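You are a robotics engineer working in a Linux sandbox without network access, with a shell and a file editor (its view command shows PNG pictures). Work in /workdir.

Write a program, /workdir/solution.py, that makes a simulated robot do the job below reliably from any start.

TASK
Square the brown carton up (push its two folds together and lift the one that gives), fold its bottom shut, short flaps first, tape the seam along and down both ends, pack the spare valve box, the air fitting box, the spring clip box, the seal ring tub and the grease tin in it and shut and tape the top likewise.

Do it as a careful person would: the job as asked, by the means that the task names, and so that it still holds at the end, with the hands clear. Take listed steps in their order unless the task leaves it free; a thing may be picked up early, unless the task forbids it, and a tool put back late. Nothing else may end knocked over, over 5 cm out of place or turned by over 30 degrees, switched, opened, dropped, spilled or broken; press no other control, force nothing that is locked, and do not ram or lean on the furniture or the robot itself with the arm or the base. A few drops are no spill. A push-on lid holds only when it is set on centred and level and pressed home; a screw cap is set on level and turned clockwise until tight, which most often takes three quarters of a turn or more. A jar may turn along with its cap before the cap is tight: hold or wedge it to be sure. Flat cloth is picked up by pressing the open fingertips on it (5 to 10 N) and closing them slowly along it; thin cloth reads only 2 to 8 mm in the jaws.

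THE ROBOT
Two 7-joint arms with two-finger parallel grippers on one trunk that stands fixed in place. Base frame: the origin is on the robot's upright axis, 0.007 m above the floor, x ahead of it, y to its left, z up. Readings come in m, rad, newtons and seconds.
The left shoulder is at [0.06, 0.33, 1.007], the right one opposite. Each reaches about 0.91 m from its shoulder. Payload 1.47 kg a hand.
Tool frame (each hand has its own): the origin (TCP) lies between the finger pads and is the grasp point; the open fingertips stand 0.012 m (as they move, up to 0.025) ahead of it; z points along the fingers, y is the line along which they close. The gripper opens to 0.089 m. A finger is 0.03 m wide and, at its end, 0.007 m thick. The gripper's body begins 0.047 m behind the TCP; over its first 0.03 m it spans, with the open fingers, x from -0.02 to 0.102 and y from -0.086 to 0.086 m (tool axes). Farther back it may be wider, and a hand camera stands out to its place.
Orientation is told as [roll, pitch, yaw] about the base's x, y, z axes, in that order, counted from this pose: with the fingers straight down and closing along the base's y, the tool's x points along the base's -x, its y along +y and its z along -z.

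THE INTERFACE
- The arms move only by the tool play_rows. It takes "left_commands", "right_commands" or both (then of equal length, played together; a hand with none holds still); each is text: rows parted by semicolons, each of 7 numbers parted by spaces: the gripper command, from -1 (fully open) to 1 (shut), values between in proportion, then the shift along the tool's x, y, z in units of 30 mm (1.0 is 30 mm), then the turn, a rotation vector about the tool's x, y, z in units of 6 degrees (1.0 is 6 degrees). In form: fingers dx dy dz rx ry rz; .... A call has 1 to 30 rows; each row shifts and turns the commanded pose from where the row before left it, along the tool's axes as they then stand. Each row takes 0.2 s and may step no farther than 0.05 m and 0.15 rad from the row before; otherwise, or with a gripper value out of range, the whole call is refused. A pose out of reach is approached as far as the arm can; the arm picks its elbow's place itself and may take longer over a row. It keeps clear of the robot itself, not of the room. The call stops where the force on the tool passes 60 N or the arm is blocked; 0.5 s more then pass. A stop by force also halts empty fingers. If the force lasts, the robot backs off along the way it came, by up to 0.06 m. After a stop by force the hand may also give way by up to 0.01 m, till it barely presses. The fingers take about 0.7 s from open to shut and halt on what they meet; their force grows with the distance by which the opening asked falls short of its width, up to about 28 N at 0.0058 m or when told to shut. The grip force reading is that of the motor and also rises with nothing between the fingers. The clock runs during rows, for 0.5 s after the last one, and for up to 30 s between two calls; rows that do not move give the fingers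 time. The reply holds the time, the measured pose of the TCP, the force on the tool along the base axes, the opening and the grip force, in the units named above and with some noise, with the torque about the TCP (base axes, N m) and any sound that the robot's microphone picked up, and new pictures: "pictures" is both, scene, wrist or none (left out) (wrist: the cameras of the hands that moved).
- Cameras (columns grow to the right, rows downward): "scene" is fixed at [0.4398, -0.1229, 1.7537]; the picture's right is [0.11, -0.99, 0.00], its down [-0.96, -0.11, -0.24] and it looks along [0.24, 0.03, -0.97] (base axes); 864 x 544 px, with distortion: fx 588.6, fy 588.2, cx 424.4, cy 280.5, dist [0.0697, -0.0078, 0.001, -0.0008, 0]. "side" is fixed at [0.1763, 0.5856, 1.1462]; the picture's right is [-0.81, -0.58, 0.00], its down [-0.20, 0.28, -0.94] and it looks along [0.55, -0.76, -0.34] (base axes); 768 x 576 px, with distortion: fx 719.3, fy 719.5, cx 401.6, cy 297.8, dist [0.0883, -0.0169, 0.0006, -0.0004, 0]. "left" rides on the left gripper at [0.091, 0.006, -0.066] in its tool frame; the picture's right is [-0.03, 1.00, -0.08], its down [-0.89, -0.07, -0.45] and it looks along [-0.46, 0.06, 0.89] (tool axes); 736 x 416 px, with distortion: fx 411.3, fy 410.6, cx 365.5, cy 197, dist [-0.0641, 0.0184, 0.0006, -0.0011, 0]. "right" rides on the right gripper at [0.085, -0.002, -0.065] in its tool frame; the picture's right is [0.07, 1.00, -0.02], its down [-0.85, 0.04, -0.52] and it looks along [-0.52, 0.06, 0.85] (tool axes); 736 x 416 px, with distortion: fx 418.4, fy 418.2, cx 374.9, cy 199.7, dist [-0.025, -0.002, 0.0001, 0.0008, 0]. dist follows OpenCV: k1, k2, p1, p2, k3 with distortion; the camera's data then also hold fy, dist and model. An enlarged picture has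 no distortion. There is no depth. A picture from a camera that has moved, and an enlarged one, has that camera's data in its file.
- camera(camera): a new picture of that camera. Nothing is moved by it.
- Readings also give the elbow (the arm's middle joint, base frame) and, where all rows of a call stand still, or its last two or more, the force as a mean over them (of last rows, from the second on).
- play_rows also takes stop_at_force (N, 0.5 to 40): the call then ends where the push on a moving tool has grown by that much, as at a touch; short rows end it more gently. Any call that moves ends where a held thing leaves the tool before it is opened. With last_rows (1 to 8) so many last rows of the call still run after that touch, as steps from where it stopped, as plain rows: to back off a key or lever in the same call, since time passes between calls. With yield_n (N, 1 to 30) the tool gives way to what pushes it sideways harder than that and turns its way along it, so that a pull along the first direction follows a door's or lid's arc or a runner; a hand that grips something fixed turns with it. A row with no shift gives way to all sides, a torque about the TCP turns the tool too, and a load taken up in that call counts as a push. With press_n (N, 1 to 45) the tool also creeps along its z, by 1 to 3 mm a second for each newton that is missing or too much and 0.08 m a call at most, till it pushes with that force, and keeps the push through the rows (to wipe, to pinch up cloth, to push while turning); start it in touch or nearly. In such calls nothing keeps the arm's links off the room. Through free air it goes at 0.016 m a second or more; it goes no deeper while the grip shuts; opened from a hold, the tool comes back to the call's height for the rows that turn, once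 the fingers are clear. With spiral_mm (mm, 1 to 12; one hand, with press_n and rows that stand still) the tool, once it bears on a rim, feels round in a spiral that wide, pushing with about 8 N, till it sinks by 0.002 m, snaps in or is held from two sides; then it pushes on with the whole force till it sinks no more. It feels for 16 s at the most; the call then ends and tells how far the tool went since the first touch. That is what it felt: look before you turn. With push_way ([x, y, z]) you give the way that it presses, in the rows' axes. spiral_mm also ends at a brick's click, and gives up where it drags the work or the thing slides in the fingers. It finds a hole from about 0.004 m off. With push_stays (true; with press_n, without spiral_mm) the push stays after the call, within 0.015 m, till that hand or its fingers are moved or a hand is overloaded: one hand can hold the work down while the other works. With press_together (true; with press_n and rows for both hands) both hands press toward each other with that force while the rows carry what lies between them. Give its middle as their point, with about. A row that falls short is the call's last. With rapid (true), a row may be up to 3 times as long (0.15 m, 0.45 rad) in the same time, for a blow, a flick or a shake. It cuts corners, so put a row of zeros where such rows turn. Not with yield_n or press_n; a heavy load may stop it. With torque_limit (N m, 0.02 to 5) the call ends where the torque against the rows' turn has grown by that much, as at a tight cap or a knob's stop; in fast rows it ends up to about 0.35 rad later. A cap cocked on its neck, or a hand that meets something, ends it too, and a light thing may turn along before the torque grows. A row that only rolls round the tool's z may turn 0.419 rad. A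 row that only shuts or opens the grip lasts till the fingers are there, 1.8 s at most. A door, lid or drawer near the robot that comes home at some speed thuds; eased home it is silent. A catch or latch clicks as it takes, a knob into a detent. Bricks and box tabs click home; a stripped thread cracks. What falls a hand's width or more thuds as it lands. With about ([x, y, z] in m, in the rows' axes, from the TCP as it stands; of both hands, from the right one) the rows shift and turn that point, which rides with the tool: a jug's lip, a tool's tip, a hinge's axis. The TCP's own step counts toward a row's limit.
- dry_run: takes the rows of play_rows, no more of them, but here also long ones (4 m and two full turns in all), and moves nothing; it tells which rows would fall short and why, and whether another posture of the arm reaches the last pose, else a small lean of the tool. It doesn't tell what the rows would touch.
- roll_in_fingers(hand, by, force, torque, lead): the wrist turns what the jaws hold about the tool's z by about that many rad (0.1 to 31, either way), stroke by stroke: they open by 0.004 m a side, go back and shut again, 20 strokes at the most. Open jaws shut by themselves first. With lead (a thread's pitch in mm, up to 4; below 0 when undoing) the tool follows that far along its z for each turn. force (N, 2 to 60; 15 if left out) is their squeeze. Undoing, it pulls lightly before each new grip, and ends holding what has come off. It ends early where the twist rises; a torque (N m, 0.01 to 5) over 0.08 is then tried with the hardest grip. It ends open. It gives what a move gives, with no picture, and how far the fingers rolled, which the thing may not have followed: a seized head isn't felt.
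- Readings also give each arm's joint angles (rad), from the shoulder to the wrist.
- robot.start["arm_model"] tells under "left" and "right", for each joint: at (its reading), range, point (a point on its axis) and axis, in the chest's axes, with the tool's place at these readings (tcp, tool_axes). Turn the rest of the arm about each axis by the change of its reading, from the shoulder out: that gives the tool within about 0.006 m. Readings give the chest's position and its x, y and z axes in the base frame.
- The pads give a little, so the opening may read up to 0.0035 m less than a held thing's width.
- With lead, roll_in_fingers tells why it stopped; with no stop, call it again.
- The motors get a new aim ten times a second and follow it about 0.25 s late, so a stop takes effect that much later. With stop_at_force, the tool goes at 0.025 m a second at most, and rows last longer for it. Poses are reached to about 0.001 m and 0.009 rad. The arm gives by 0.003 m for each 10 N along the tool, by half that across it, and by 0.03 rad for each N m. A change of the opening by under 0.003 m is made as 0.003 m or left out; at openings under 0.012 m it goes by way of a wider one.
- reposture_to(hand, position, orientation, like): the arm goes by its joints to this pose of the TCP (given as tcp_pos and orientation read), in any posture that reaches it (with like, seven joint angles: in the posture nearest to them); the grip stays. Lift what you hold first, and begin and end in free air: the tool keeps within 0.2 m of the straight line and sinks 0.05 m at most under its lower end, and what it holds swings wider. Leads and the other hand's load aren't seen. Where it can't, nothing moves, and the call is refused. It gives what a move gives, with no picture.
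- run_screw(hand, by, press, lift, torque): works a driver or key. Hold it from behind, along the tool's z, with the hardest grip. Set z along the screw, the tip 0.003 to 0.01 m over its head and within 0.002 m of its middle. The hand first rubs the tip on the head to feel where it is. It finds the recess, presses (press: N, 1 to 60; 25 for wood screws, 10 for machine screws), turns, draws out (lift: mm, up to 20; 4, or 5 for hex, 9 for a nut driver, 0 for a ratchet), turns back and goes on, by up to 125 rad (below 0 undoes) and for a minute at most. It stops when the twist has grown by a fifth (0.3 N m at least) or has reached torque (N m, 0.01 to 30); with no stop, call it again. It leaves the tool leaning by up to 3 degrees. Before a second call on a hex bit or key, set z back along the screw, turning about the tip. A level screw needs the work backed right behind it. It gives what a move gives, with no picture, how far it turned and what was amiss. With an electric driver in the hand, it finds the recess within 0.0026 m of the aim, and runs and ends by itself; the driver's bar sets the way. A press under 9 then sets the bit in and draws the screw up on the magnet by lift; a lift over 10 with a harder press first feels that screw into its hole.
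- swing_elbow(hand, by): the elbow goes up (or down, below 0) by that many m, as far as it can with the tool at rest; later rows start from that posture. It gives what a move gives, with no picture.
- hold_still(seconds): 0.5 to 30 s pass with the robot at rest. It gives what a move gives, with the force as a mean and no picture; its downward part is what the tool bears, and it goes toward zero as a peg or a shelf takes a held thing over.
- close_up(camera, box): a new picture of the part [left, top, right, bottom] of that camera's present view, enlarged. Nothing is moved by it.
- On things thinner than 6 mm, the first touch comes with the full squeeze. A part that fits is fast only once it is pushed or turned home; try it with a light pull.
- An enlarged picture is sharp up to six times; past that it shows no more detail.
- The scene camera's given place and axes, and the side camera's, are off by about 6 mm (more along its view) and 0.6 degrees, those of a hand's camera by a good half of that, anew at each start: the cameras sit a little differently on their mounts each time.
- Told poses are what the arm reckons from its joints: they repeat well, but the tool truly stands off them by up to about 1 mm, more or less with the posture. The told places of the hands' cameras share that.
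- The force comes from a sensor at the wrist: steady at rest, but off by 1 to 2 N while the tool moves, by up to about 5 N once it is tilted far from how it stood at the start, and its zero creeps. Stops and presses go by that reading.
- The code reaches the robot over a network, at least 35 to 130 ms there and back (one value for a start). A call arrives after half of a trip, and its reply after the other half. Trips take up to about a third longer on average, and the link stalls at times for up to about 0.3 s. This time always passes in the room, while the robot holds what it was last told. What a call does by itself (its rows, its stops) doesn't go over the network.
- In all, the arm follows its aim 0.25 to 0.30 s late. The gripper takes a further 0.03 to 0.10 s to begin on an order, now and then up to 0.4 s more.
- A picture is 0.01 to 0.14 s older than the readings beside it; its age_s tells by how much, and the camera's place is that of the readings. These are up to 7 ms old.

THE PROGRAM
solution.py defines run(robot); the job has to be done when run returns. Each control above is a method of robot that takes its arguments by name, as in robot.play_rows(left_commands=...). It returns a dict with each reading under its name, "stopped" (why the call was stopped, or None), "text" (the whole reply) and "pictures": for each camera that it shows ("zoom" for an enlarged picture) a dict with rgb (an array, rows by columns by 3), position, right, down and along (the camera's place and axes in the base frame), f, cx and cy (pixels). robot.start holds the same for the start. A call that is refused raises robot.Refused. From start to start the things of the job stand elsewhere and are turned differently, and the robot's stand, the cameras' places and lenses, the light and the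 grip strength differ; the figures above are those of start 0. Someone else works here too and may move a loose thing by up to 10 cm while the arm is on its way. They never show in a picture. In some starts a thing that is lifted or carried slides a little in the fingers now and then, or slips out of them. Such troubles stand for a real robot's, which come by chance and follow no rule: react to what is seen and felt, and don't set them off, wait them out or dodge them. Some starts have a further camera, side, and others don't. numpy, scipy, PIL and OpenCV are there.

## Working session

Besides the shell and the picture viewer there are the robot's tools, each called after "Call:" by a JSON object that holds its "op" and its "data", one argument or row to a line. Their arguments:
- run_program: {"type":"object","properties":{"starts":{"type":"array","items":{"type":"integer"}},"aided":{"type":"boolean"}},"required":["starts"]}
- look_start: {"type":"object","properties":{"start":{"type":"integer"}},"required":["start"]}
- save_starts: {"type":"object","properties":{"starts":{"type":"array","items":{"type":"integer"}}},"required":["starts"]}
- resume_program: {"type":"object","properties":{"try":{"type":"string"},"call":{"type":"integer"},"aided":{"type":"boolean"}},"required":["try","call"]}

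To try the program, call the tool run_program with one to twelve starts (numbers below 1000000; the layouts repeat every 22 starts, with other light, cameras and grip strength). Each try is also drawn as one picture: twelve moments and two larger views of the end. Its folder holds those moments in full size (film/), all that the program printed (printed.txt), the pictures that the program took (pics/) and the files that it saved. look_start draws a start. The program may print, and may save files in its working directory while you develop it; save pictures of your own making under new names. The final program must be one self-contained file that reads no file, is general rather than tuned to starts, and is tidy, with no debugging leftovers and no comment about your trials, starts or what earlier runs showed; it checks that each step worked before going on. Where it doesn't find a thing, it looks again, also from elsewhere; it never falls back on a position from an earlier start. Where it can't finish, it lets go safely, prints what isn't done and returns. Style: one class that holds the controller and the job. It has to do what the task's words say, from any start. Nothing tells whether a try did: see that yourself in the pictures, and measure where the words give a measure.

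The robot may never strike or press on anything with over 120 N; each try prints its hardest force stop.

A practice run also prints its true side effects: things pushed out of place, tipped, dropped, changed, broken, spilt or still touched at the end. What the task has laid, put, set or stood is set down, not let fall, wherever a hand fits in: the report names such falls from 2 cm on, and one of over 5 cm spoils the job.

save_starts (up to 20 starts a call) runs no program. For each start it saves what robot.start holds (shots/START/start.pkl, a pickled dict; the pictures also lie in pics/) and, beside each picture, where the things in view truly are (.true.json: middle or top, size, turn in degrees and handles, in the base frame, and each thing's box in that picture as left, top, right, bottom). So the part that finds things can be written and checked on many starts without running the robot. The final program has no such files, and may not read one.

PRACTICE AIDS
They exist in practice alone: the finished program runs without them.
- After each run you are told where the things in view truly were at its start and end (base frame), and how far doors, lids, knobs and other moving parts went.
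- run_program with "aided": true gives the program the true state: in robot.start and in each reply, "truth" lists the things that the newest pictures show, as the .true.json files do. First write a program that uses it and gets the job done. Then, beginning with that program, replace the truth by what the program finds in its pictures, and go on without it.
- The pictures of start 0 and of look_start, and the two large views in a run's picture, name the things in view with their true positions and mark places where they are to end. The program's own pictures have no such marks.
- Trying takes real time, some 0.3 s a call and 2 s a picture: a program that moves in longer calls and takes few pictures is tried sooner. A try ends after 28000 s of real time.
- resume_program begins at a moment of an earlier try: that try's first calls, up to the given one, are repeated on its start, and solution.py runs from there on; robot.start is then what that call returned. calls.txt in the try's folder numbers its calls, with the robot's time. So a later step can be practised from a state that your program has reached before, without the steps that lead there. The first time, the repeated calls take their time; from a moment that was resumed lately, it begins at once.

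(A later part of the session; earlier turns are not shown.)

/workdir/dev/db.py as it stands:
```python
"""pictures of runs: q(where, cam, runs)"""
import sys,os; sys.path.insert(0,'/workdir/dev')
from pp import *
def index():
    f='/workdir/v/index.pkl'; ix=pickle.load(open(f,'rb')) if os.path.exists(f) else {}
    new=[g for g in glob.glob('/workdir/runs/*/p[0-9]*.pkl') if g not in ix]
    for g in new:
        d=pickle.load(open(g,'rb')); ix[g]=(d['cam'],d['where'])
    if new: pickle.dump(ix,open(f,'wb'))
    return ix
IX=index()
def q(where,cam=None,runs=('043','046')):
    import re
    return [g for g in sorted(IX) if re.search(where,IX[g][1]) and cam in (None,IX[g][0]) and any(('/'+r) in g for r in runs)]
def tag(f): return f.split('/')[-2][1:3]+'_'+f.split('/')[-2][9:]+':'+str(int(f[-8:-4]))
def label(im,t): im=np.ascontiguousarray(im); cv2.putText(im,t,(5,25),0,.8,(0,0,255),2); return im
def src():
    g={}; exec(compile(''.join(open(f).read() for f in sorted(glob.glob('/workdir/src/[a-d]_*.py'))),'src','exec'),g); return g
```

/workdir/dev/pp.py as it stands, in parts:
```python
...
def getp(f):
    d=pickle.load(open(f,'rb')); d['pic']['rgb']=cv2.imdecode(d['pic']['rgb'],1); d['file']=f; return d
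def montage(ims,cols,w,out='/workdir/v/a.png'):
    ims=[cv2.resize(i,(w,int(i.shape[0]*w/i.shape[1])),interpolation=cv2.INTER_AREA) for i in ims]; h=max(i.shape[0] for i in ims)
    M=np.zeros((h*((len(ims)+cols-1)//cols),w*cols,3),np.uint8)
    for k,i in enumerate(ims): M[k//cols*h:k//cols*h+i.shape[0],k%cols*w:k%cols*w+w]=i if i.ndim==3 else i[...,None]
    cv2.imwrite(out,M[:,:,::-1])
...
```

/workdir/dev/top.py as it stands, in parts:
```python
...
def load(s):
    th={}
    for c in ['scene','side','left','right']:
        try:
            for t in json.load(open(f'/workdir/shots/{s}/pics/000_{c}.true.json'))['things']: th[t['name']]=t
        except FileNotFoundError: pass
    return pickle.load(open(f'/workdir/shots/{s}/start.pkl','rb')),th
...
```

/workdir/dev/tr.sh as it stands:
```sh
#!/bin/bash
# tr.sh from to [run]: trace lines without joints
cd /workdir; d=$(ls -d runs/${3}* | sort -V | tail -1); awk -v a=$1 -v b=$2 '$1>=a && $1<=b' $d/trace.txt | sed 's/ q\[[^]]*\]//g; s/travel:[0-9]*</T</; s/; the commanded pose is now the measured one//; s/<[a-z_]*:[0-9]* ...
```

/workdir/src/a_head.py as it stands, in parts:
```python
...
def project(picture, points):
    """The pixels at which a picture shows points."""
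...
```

Call:
{"op": "run_program", "data": {
  "starts": [139,145,147,144],
  "aided": true
}}

```text
start 139: the program ran to its end; ended at 464 s after 252 calls; force stops 3, the hardest at 75 N; side effects: sp gun is still touched; picture: runs/053_start139/film.png
truly, at the start (base frame, m): brown carton middle [0.712, -0.241, 0.765], turned -97.0 degrees; spare valve box middle [0.673, -0.025, 0.782], turned -178.0 degrees; brown carton inside top [0.668, -0.236, 0.852], turned -97.0 degrees; air fitting box middle [0.713, 0.207, 0.78], turned -108.0 degrees; spring clip box middle [0.542, 0.076, 0.778], turned 14.0 degrees; seal ring tub middle [0.535, -0.073, 0.784], turned -45.0 degrees; grease tin middle [0.806, 0.129, 0.78], turned -159.0 degrees; brown carton front bottom flap middle [0.619, -0.23, 0.765], turned to 0.0 degrees (shut 90.0, open 0.0); brown carton left bottom flap middle [0.627, -0.196, 0.772], turned to 0.0 degrees (shut 90.0, open 0.0); brown carton back bottom flap middle [0.598, -0.399, 0.775], turned to 0.0 degrees (shut 90.0, open 0.0); brown carton right bottom flap middle [0.598, -0.434, 0.768], turned to -0.0 degrees (shut 90.0, open 0.0); brown carton left wall middle [0.716, -0.207, 0.772], turned to 2.0 degrees (shut 90.0, open 0.0); brown carton back wall middle [0.691, -0.41, 0.775], turned to 178.0 degrees (shut 90.0, open 0.0)
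truly, at the end (base frame, m): brown carton middle [0.622, -0.084, 0.9], turned 0.0 degrees; spare valve box middle [0.626, 0.14, 0.782], turned 161.0 degrees; brown carton inside top [0.621, 0.003, 0.944], turned 0.0 degrees; air fitting box middle [0.713, 0.207, 0.78], turned -108.0 degrees; spring clip box middle [0.7, 0.306, 0.778], turned -2.0 degrees; seal ring tub middle [0.792, 0.317, 0.784], turned -6.0 degrees; grease tin middle [0.806, 0.129, 0.78], turned -159.0 degrees; red tape gun middle [0.388, -0.454, 1.263], turned -180.0 degrees; brown carton back bottom flap middle [0.627, 0.055, 0.977], turned to 52.9 degrees (shut 90.0, open 0.0); brown carton left bottom flap middle [0.546, 0.001, 0.947], turned to 88.9 degrees (shut 90.0, open 0.0); brown carton back wall middle [0.627, 0.09, 0.9], turned to 92.1 degrees (shut 90.0, open 0.0); brown carton front bottom flap middle [0.622, -0.05, 0.976], turned to 52.9 degrees (shut 90.0, open 0.0); brown carton right bottom flap middle [0.703, 0.004, 0.947], turned to 88.9 degrees (shut 90.0, open 0.0); brown carton left wall middle [0.503, 0.003, 0.9], turned to 87.9 degrees (shut 90.0, open 0.0)
truly, parts that move: brown carton front bottom flap turns from 90 (shut) to 0 (open) degrees: 0 at the start, -1 to 90.3 on the way, 52.9 at the end; brown carton left bottom flap turns from 90 (shut) to 0 (open) degrees: 0 at the start, 0 to 99.5 on the way, 88.9 at the end; brown carton back bottom flap turns from 90 (shut) to 0 (open) degrees: 0 at the start, 0 to 90.3 on the way, 52.9 at the end; brown carton right bottom flap turns from 90 (shut) to 0 (open) degrees: -0 at the start, -0.1 to 96.6 on the way, 88.9 at the end; brown carton left wall turns from 90 (shut) to 0 (open) degrees: 2 at the start, 2 to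 135 on the way, 87.9 at the end; brown carton back wall turns from 90 (shut) to 0 (open) degrees: 178 at the start, 45 to 178 on the way, 92.1 at the end; brown carton right wall turns from 90 (shut) to 0 (open) degrees: 2 at the start, 2 to 135 on the way, 87.9 at the end; brown carton back top flap turns from 90 (shut) to 0 (open) degrees: 0 at the start, 0 to 0.7 on the way, 0 at the end

start 145: the program ran to its end; ended at 484 s after 269 calls; force stops 0; side effects: sp gun on the floor; picture: runs/053_start145/film.png
truly, at the start (base frame, m): brown carton middle [0.645, -0.269, 0.762], turned -89.0 degrees; spare valve box middle [0.644, -0.073, 0.779], turned -14.0 degrees; brown carton inside top [0.6, -0.27, 0.849], turned -89.0 degrees; air fitting box middle [0.718, 0.164, 0.777], turned -171.0 degrees; spring clip box middle [0.594, 0.036, 0.775], turned -144.0 degrees; seal ring tub middle [0.539, -0.107, 0.781], turned -43.0 degrees; grease tin middle [0.712, 0.035, 0.777], turned 114.0 degrees; brown carton back bottom flap middle [0.555, -0.441, 0.772], turned to 0.0 degrees (shut 90.0, open 0.0); brown carton right bottom flap middle [0.56, -0.476, 0.765], turned to -0.0 degrees (shut 90.0, open 0.0); brown carton front bottom flap middle [0.551, -0.271, 0.762], turned to 0.0 degrees (shut 90.0, open 0.0); brown carton left bottom flap middle [0.554, -0.236, 0.769], turned to 0.0 degrees (shut 90.0, open 0.0); brown carton back wall middle [0.649, -0.439, 0.772], turned to 178.0 degrees (shut 90.0, open 0.0); brown carton right wall middle [0.65, -0.474, 0.765], turned to 2.0 degrees (shut 90.0, open 0.0); brown carton left wall middle [0.644, -0.234, 0.769], turned to 2.0 degrees (shut 90.0, open 0.0); brown carton back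 top flap middle [0.743, -0.436, 0.772], turned to 0.0 degrees (shut 90.0, open 0.0); brown carton right top flap middle [0.74, -0.472, 0.765], turned to -0.0 degrees (shut 90.0, open 0.0)
truly, at the end (base frame, m): brown carton middle [0.584, -0.16, 0.897], turned -31.0 degrees; spare valve box middle [0.624, 0.32, 0.779], turned -1.0 degrees; brown carton inside top [0.629, -0.086, 0.941], turned -31.0 degrees; air fitting box middle [0.718, 0.164, 0.777], turned -171.0 degrees; spring clip box middle [0.716, 0.245, 0.775], turned 173.0 degrees; seal ring tub middle [0.791, 0.303, 0.781], turned 28.0 degrees; grease tin middle [0.626, 0.229, 0.777], turned 128.0 degrees; brown carton back bottom flap middle [0.657, -0.041, 0.974], turned to 52.0 degrees (shut 90.0, open 0.0); brown carton left bottom flap middle [0.562, -0.045, 0.946], turned to 87.4 degrees (shut 90.0, open 0.0)
truly, parts that move: brown carton back bottom flap turns from 90 (shut) to 0 (open) degrees: 0 at the start, 0 to 90.3 on the way, 52 at the end; brown carton right bottom flap turns from 90 (shut) to 0 (open) degrees: -0 at the start, -0 to 95.3 on the way, 87.4 at the end; brown carton front bottom flap turns from 90 (shut) to 0 (open) degrees: 0 at the start, -0.6 to 90.3 on the way, 52 at the end; brown carton left bottom flap turns from 90 (shut) to 0 (open) degrees: 0 at the start, 0 to 99.1 on the way, 87.4 at the end; brown carton back wall turns from 90 (shut) to 0 (open) degrees: 178 at the start, 45 to 178 on the way, 90.1 at the end; brown carton right wall turns from 90 (shut) to 0 (open) degrees: 2 at the start, 2 to 135 on the way, 89.9 at the end; brown carton left wall turns from 90 (shut) to 0 (open) degrees: 2 at the start, 2 to 109.3 on the way, 89.9 at the end;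 brown carton back top flap turns from 90 (shut) to 0 (open) degrees: 0 at the start, -0.3 to 0.2 on the way, -0.3 at the end

start 147: the program ran to its end; ended at 488 s after 283 calls; force stops 0; side effects: none; picture: runs/053_start147/film.png
truly, at the start (base frame, m): brown carton middle [0.695, -0.15, 0.766], turned -95.0 degrees; spare valve box middle [0.619, 0.266, 0.783], turned -74.0 degrees; brown carton inside top [0.65, -0.146, 0.852], turned -95.0 degrees; air fitting box middle [0.541, 0.183, 0.781], turned 19.0 degrees; spring clip box middle [0.651, 0.119, 0.779], turned -48.0 degrees; seal ring tub middle [0.549, 0.089, 0.784], turned 90.0 degrees; grease tin middle [0.818, 0.246, 0.78], turned 179.0 degrees; brown carton front bottom flap middle [0.601, -0.142, 0.766], turned to -0.0 degrees (shut 90.0, open 0.0); brown carton back bottom flap middle [0.587, -0.311, 0.775], turned to 0.0 degrees (shut 90.0, open 0.0); brown carton left bottom flap middle [0.608, -0.107, 0.773], turned to 0.0 degrees (shut 90.0, open 0.0); brown carton right bottom flap middle [0.588, -0.346, 0.769], turned to -0.0 degrees (shut 90.0, open 0.0); brown carton left wall middle [0.698, -0.115, 0.773], turned to 2.0 degrees (shut 90.0, open 0.0); brown carton back wall middle [0.68, -0.319, 0.775], turned to 178.0 degrees (shut 90.0, open 0.0); brown carton right wall middle [0.677, -0.354, 0.769], turned to 2.0 degrees (shut 90.0, open 0.0); brown carton left top flap middle [0.787, -0.122, 0.773], turned to 0.0 degrees (shut 90.0, open 0.0); brown carton front top flap middle [0.788, -0.158, 0.766], turned to -0.0 degrees (shut 90.0, open 0.0)
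truly, at the end (base frame, m): brown carton middle [0.617, -0.089, 0.9], turned -26.0 degrees; spare valve box middle [0.619, 0.266, 0.783], turned -74.0 degrees; brown carton inside top [0.655, -0.011, 0.945], turned -26.0 degrees; air fitting box middle [0.541, 0.183, 0.781], turned 19.0 degrees; spring clip box middle [0.76, 0.185, 0.779], turned -12.0 degrees; seal ring tub middle [0.79, 0.334, 0.784], turned 117.0 degrees; grease tin middle [0.818, 0.246, 0.78], turned 179.0 degrees; brown carton back bottom flap middle [0.684, 0.034, 0.977], turned to 52.8 degrees (shut 90.0, open 0.0); brown carton left bottom flap middle [0.587, 0.021, 0.948], turned to 88.8 degrees (shut 90.0, open 0.0); brown carton left wall middle [0.548, 0.041, 0.9], turned to 88.0 degrees (shut 90.0, open 0.0); brown carton front bottom flap middle [0.632, -0.058, 0.977], turned to 52.9 degrees (shut 90.0, open 0.0); brown carton back wall middle [0.699, 0.065, 0.9], turned to 92.0 degrees (shut 90.0, open 0.0)
truly, parts that move: brown carton front bottom flap turns from 90 (shut) to 0 (open) degrees: -0 at the start, -0 to 90.3 on the way, 52.9 at the end; brown carton back bottom flap turns from 90 (shut) to 0 (open) degrees: 0 at the start, 0 to 90.3 on the way, 52.8 at the end; brown carton left bottom flap turns from 90 (shut) to 0 (open) degrees: 0 at the start, 0 to 102.3 on the way, 88.8 at the end; brown carton right bottom flap turns from 90 (shut) to 0 (open) degrees: -0 at the start, -0 to 94.3 on the way, 88.8 at the end; brown carton left wall turns from 90 (shut) to 0 (open) degrees: 2 at the start, 2 to 109.3 on the way, 88 at the end; brown carton back wall turns from 90 (shut) to 0 (open) degrees: 178 at the start, 45 to 178 on the way, 92 at the end; brown carton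 right wall turns from 90 (shut) to 0 (open) degrees: 2 at the start, 2 to 135 on the way, 88 at the end; brown carton left top flap turns from 90 (shut) to 0 (open) degrees: 0 at the start, 0 to 0 on the way, 0 at the end

start 144: the program ran to its end; ended at 516 s after 308 calls; force stops 0; side effects: sp gun on the floor; picture: runs/053_start144/film.png
truly, at the start (base frame, m): brown carton middle [0.609, -0.209, 0.767], turned -71.0 degrees; spare valve box middle [0.7, 0.227, 0.785], turned 88.0 degrees; brown carton inside top [0.567, -0.224, 0.854], turned -71.0 degrees; air fitting box middle [0.609, 0.255, 0.783], turned -54.0 degrees; spring clip box middle [0.739, 0.089, 0.781], turned -70.0 degrees; seal ring tub middle [0.602, 0.033, 0.785], turned -11.0 degrees; grease tin middle [0.558, 0.115, 0.782], turned 151.0 degrees; brown carton left bottom flap middle [0.513, -0.206, 0.774], turned to 0.0 degrees (shut 90.0, open 0.0); brown carton front bottom flap middle [0.521, -0.24, 0.767], turned to 0.0 degrees (shut 90.0, open 0.0); brown carton left wall middle [0.598, -0.176, 0.774], turned to 2.0 degrees (shut 90.0, open 0.0)
truly, at the end (base frame, m): brown carton middle [0.582, -0.147, 0.902], turned -35.0 degrees; spare valve box middle [0.7, 0.227, 0.785], turned 88.0 degrees; brown carton inside top [0.631, -0.076, 0.946], turned -35.0 degrees; air fitting box middle [0.609, 0.255, 0.783], turned -54.0 degrees; spring clip box middle [0.788, 0.365, 0.781], turned 3.0 degrees; seal ring tub middle [0.777, 0.275, 0.785], turned 13.0 degrees; grease tin middle [0.672, 0.335, 0.782], turned 175.0 degrees; brown carton left bottom flap middle [0.568, -0.034, 0.949], turned to 88.8 degrees (shut 90.0, open 0.0); brown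 carton back bottom flap middle [0.665, -0.036, 0.978], turned to 52.9 degrees (shut 90.0, open 0.0); brown carton left wall middle [0.533, -0.008, 0.902], turned to 88.0 degrees (shut 90.0, open 0.0)
truly, parts that move: brown carton left bottom flap turns from 90 (shut) to 0 (open) degrees: 0 at the start, 0 to 99.1 on the way, 88.8 at the end; brown carton front bottom flap turns from 90 (shut) to 0 (open) degrees: 0 at the start, -0.2 to 90.3 on the way, 52.9 at the end; brown carton left wall turns from 90 (shut) to 0 (open) degrees: 2 at the start, 2 to 109.6 on the way, 88 at the end; brown carton right bottom flap turns from 90 (shut) to 0 (open) degrees: -0 at the start, -0 to 95.9 on the way, 88.8 at the end; brown carton back bottom flap turns from 90 (shut) to 0 (open) degrees: 0 at the start, -0.4 to 90.3 on the way, 52.9 at the end; brown carton right wall turns from 90 (shut) to 0 (open) degrees: 2 at the start, 2 to 135 on the way, 88 at the end; brown carton back wall turns from 90 (shut) to 0 (open) degrees: 178 at the start, 45 to 178 on the way, 92 at the end; brown carton right top flap turns from 90 (shut) to 0 (open) degrees: -0 at the start, -0 to -0 on the way, -0 at the end
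```

```bash
cd /workdir && for s in 139 145 147 144; do echo "--- $s"; sed -n '/STEP 4/,$p' runs/053_start$s/log.txt | grep -v "carton \|inhand" | cut -c1-130 | uniq -f1 | head -16; done; cat > dev/t34.py <<'E'
import sys; sys.path.insert(0,'dev')
from vt import *
ims=[]
for f in q('^lay:','scene',sys.argv[1:]):
    d=getp(f); p=d['pic']; g=np.moveaxis(np.mgrid[1.02:.42:-.002,.05:-.8:-.002,0:1][...,0],0,-1)+.79*Z
    ims.append(label(cv2.remap(p['rgb'],project(p,g).astype(np.float32),None,1),tag(f)))
montage(ims,4,380)
E
python3 dev/t34.py 053
```

```text
--- 139
STEP 4 tape_seam call 181 t 350
  186 gun ('[755 -628]', 1, 1)
  188 gun ('[754 -630]', 0, 1)
  195 DROP 0.65
  205 gun ('[811 -249]', -98, -1)
  205 RIGHT
  205 PULL
  213 gun ('[732 -255]', -97, -1)
  213 RIGHT
! 215 a move was stopped: stopped in row 3 (right hand): the force on the tool passed its limit  right_gun:1407<rg:1752<take_gun:1
  223 gun ('[732 -255]', -97, -1)
  223 RIGHT
! 224 a move was stopped: stopped (right hand): the force on the tool passed its limit at 62 N ( travel:493<right_gun:1405<rg:1752
  231 gun ('[733 -255]', -97, -1)
  231 RIGHT
! 232 a move was stopped: stopped (right hand): the force on the tool passed its limit at 64 N ( travel:493<right_gun:1405<rg:1752
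--- 145
STEP 4 tape_seam call 194 t 373
  199 gun ('[659 -684]', -28, 1)
  201 gun ('[655 -685]', -28, 1)
  208 DROP 0.79
  218 gun ('[681 -297]', -175, 1)
  218 RIGHT
! 223 a pose was out of reach right_gun:1416<rg:1752<take_gun:1352
  234 gun None
  236 gun ('[1108 -1051]', -41, -1)
  236 RIGHT
  236 PULL
! 236 the right arm does not reach [ 1.12  -1.076  0.922] inverse:386<travel:487<drag:523
  243 gun None
! 251 the tape gun was not found look_for_gun:796<take_gun:1349<tape_seam:1522
  257 gun None
! 265 the tape gun was not found look_for_gun:796<take_gun:1349<tape_seam:1522
--- 147
STEP 4 tape_seam call 170 t 321
  175 gun ('[778 -516]', -23, 1)
  177 gun ('[777 -515]', -23, 1)
  184 DROP 0.93
  193 gun ('[835 -331]', 131, 1)
  193 RIGHT
  193 PULL
  201 gun ('[760 -336]', 128, 1)
  201 RIGHT
  201 PULL
  209 gun ('[667 -346]', 97, 1)
  211 gun ('[669 -346]', 97, 1)
  218 DROP 0.56
  228 gun ('[744 -226]', -11, -1)
  228 RIGHT
! 235 a pose was out of reach right_gun:1417<rg:1752<take_gun:1352
--- 144
STEP 4 tape_seam call 231 t 411
  236 gun ('[765 -550]', 7, 1)
  238 gun ('[764 -550]', 7, 1)
  245 DROP 0.67
  255 gun ('[761 -298]', -113, -1)
  255 RIGHT
! 260 a pose was out of reach right_gun:1416<rg:1752<take_gun:1352
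  268 gun None
! 276 the tape gun was not found look_for_gun:796<take_gun:1349<tape_seam:1522
  282 gun None
! 290 the tape gun was not found look_for_gun:796<take_gun:1349<tape_seam:1522
  296 gun None
! 304 the tape gun was not found look_for_gun:796<take_gun:1349<tape_seam:1522
Stopped: the tape gun was not found. Not done: tape the bottom; stand it upright; pack the items; fold the top shut; tape the top;
```

View /workdir/v/a.png

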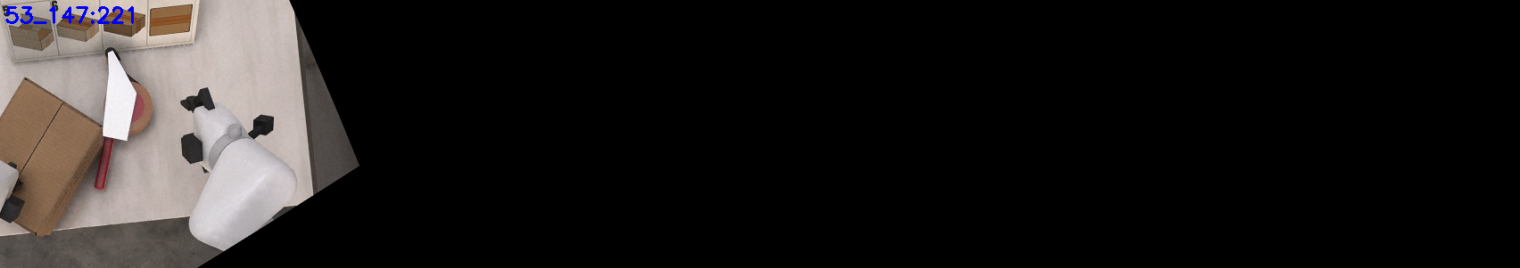

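```bash
cd /workdir && dev/tr.sh 221 223 053_start145 | sed 's/ l p[^r]* r p/ r p/' | cut -c1-260; dev/tr.sh 229 235 053_start147 | sed 's/ l p[^r]* r p/ r p/' | cut -c1-260; dev/tr.sh 259 260 053_start144 | sed 's/ l p[^r]* r p/ r p/'| cut -c1-260; grep "^223 \|^219 " runs/053_start145/trace.txt | grep -o "q\[[^q]*$";  grep "^260 \|^256 " runs/053_start144/trace.txt | grep -o "q\[[^q]*$"; grep "^23[45] " runs/053_start147/trace.txt | grep -o "q\[[^q]*$"; python3 -c "
import pickle;print(pickle.load(open('shots/0/start.pkl','rb'))['arm_model']['right']['range'])"
```

```text
221 424 right_gun:1408 r p[810 -266 790] F[-0.2 -0.2 0.2] o54.7/0 
222 425 fingers:481 r p[809 -266 790] F[-1.0 0.5 2.0] o22.1/28 
223 429 right_gun:1416 r p[750 -354 1007] F[0.7 -0.2 -1.5] o22.1/28 right hand out of reach, approached as far as the arm can: row 15 (row 15: the arm is stre
229 419 T r p[626 -190 906] F[2.4 -9.2 15.8] o88.7/1 
230 421 right_gun:1407 r p[611 -183 826] F[-1.2 -4.2 2.6] o54.7/0 
231 422 right_gun:1408 r p[610 -182 822] F[-0.6 -0.9 -0.1] o54.7/0  TOUCH
232 423 fingers:481 r p[610 -181 823] F[0.2 -0.3 -0.1] o21.9/28 
233 428 right_gun:1416 r p[708 -357 1054] F[0.0 0.1 -0.3] o0.0/22 stopped in row 18 (right hand): the held thing left the tool
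234 430 right_gun:1416 r p[737 -470 1114] F[-0.2 0.4 -0.2] o0.0/22 
235 432 right_gun:1417 r p[735 -469 1114] F[0.2 -0.1 -0.1] o0.0/22 right hand out of reach, approached as far as the arm can: row 5 (row 5: the arm is stretched; short by 0.001 m and 0.105 rad)
259 458 fingers:481 r p[829 -185 806] F[0.6 1.1 0.2] o22.5/28 
260 461 right_gun:1416 r p[778 -327 1015] F[0.6 -0.5 -4.0] o22.0/28 right hand out of reach, approached as far as the arm can: row 15 (row 15: the arm is stretched; short by 0.01 m and 0.035 rad)
q[0.2 0.9 -0.3 1.0 0.3 1.0 3.0] 
q[0.0 1.0 -0.2 0.4 0.2 1.7 3.0] right hand out of reach, approached as far as the arm can: row 15 (row 15: the arm is stretched; short by 0.013 m and 0.035 rad)
q[-0.1 1.1 0.4 0.9 0.6 0.9 -1.5] 
q[-0.2 1.0 0.1 0.4 0.2 1.6 -1.2] right hand out of reach, approached as far as the arm can: row 15 (row 15: the arm is stretched; short by 0.01 m and 0.035 rad)
q[-0.4 0.6 0.4 1.0 -0.2 1.3 -3.1] 
q[-0.2 0.9 0.2 0.3 -0.3 1.7 -2.6] right hand out of reach, approached as far as the arm can: row 5 (row 5: the arm is stretched; short by 0.001 m and 0.105 rad)
[[-3.05433, 3.05433], [-2.02458, 2.05949], [-3.05433, 3.05433], [-0.05236, 3.15905], [-3.05433, 3.05433], [-1.65806, 3.10669], [-3.05433, 3.05433]]
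```

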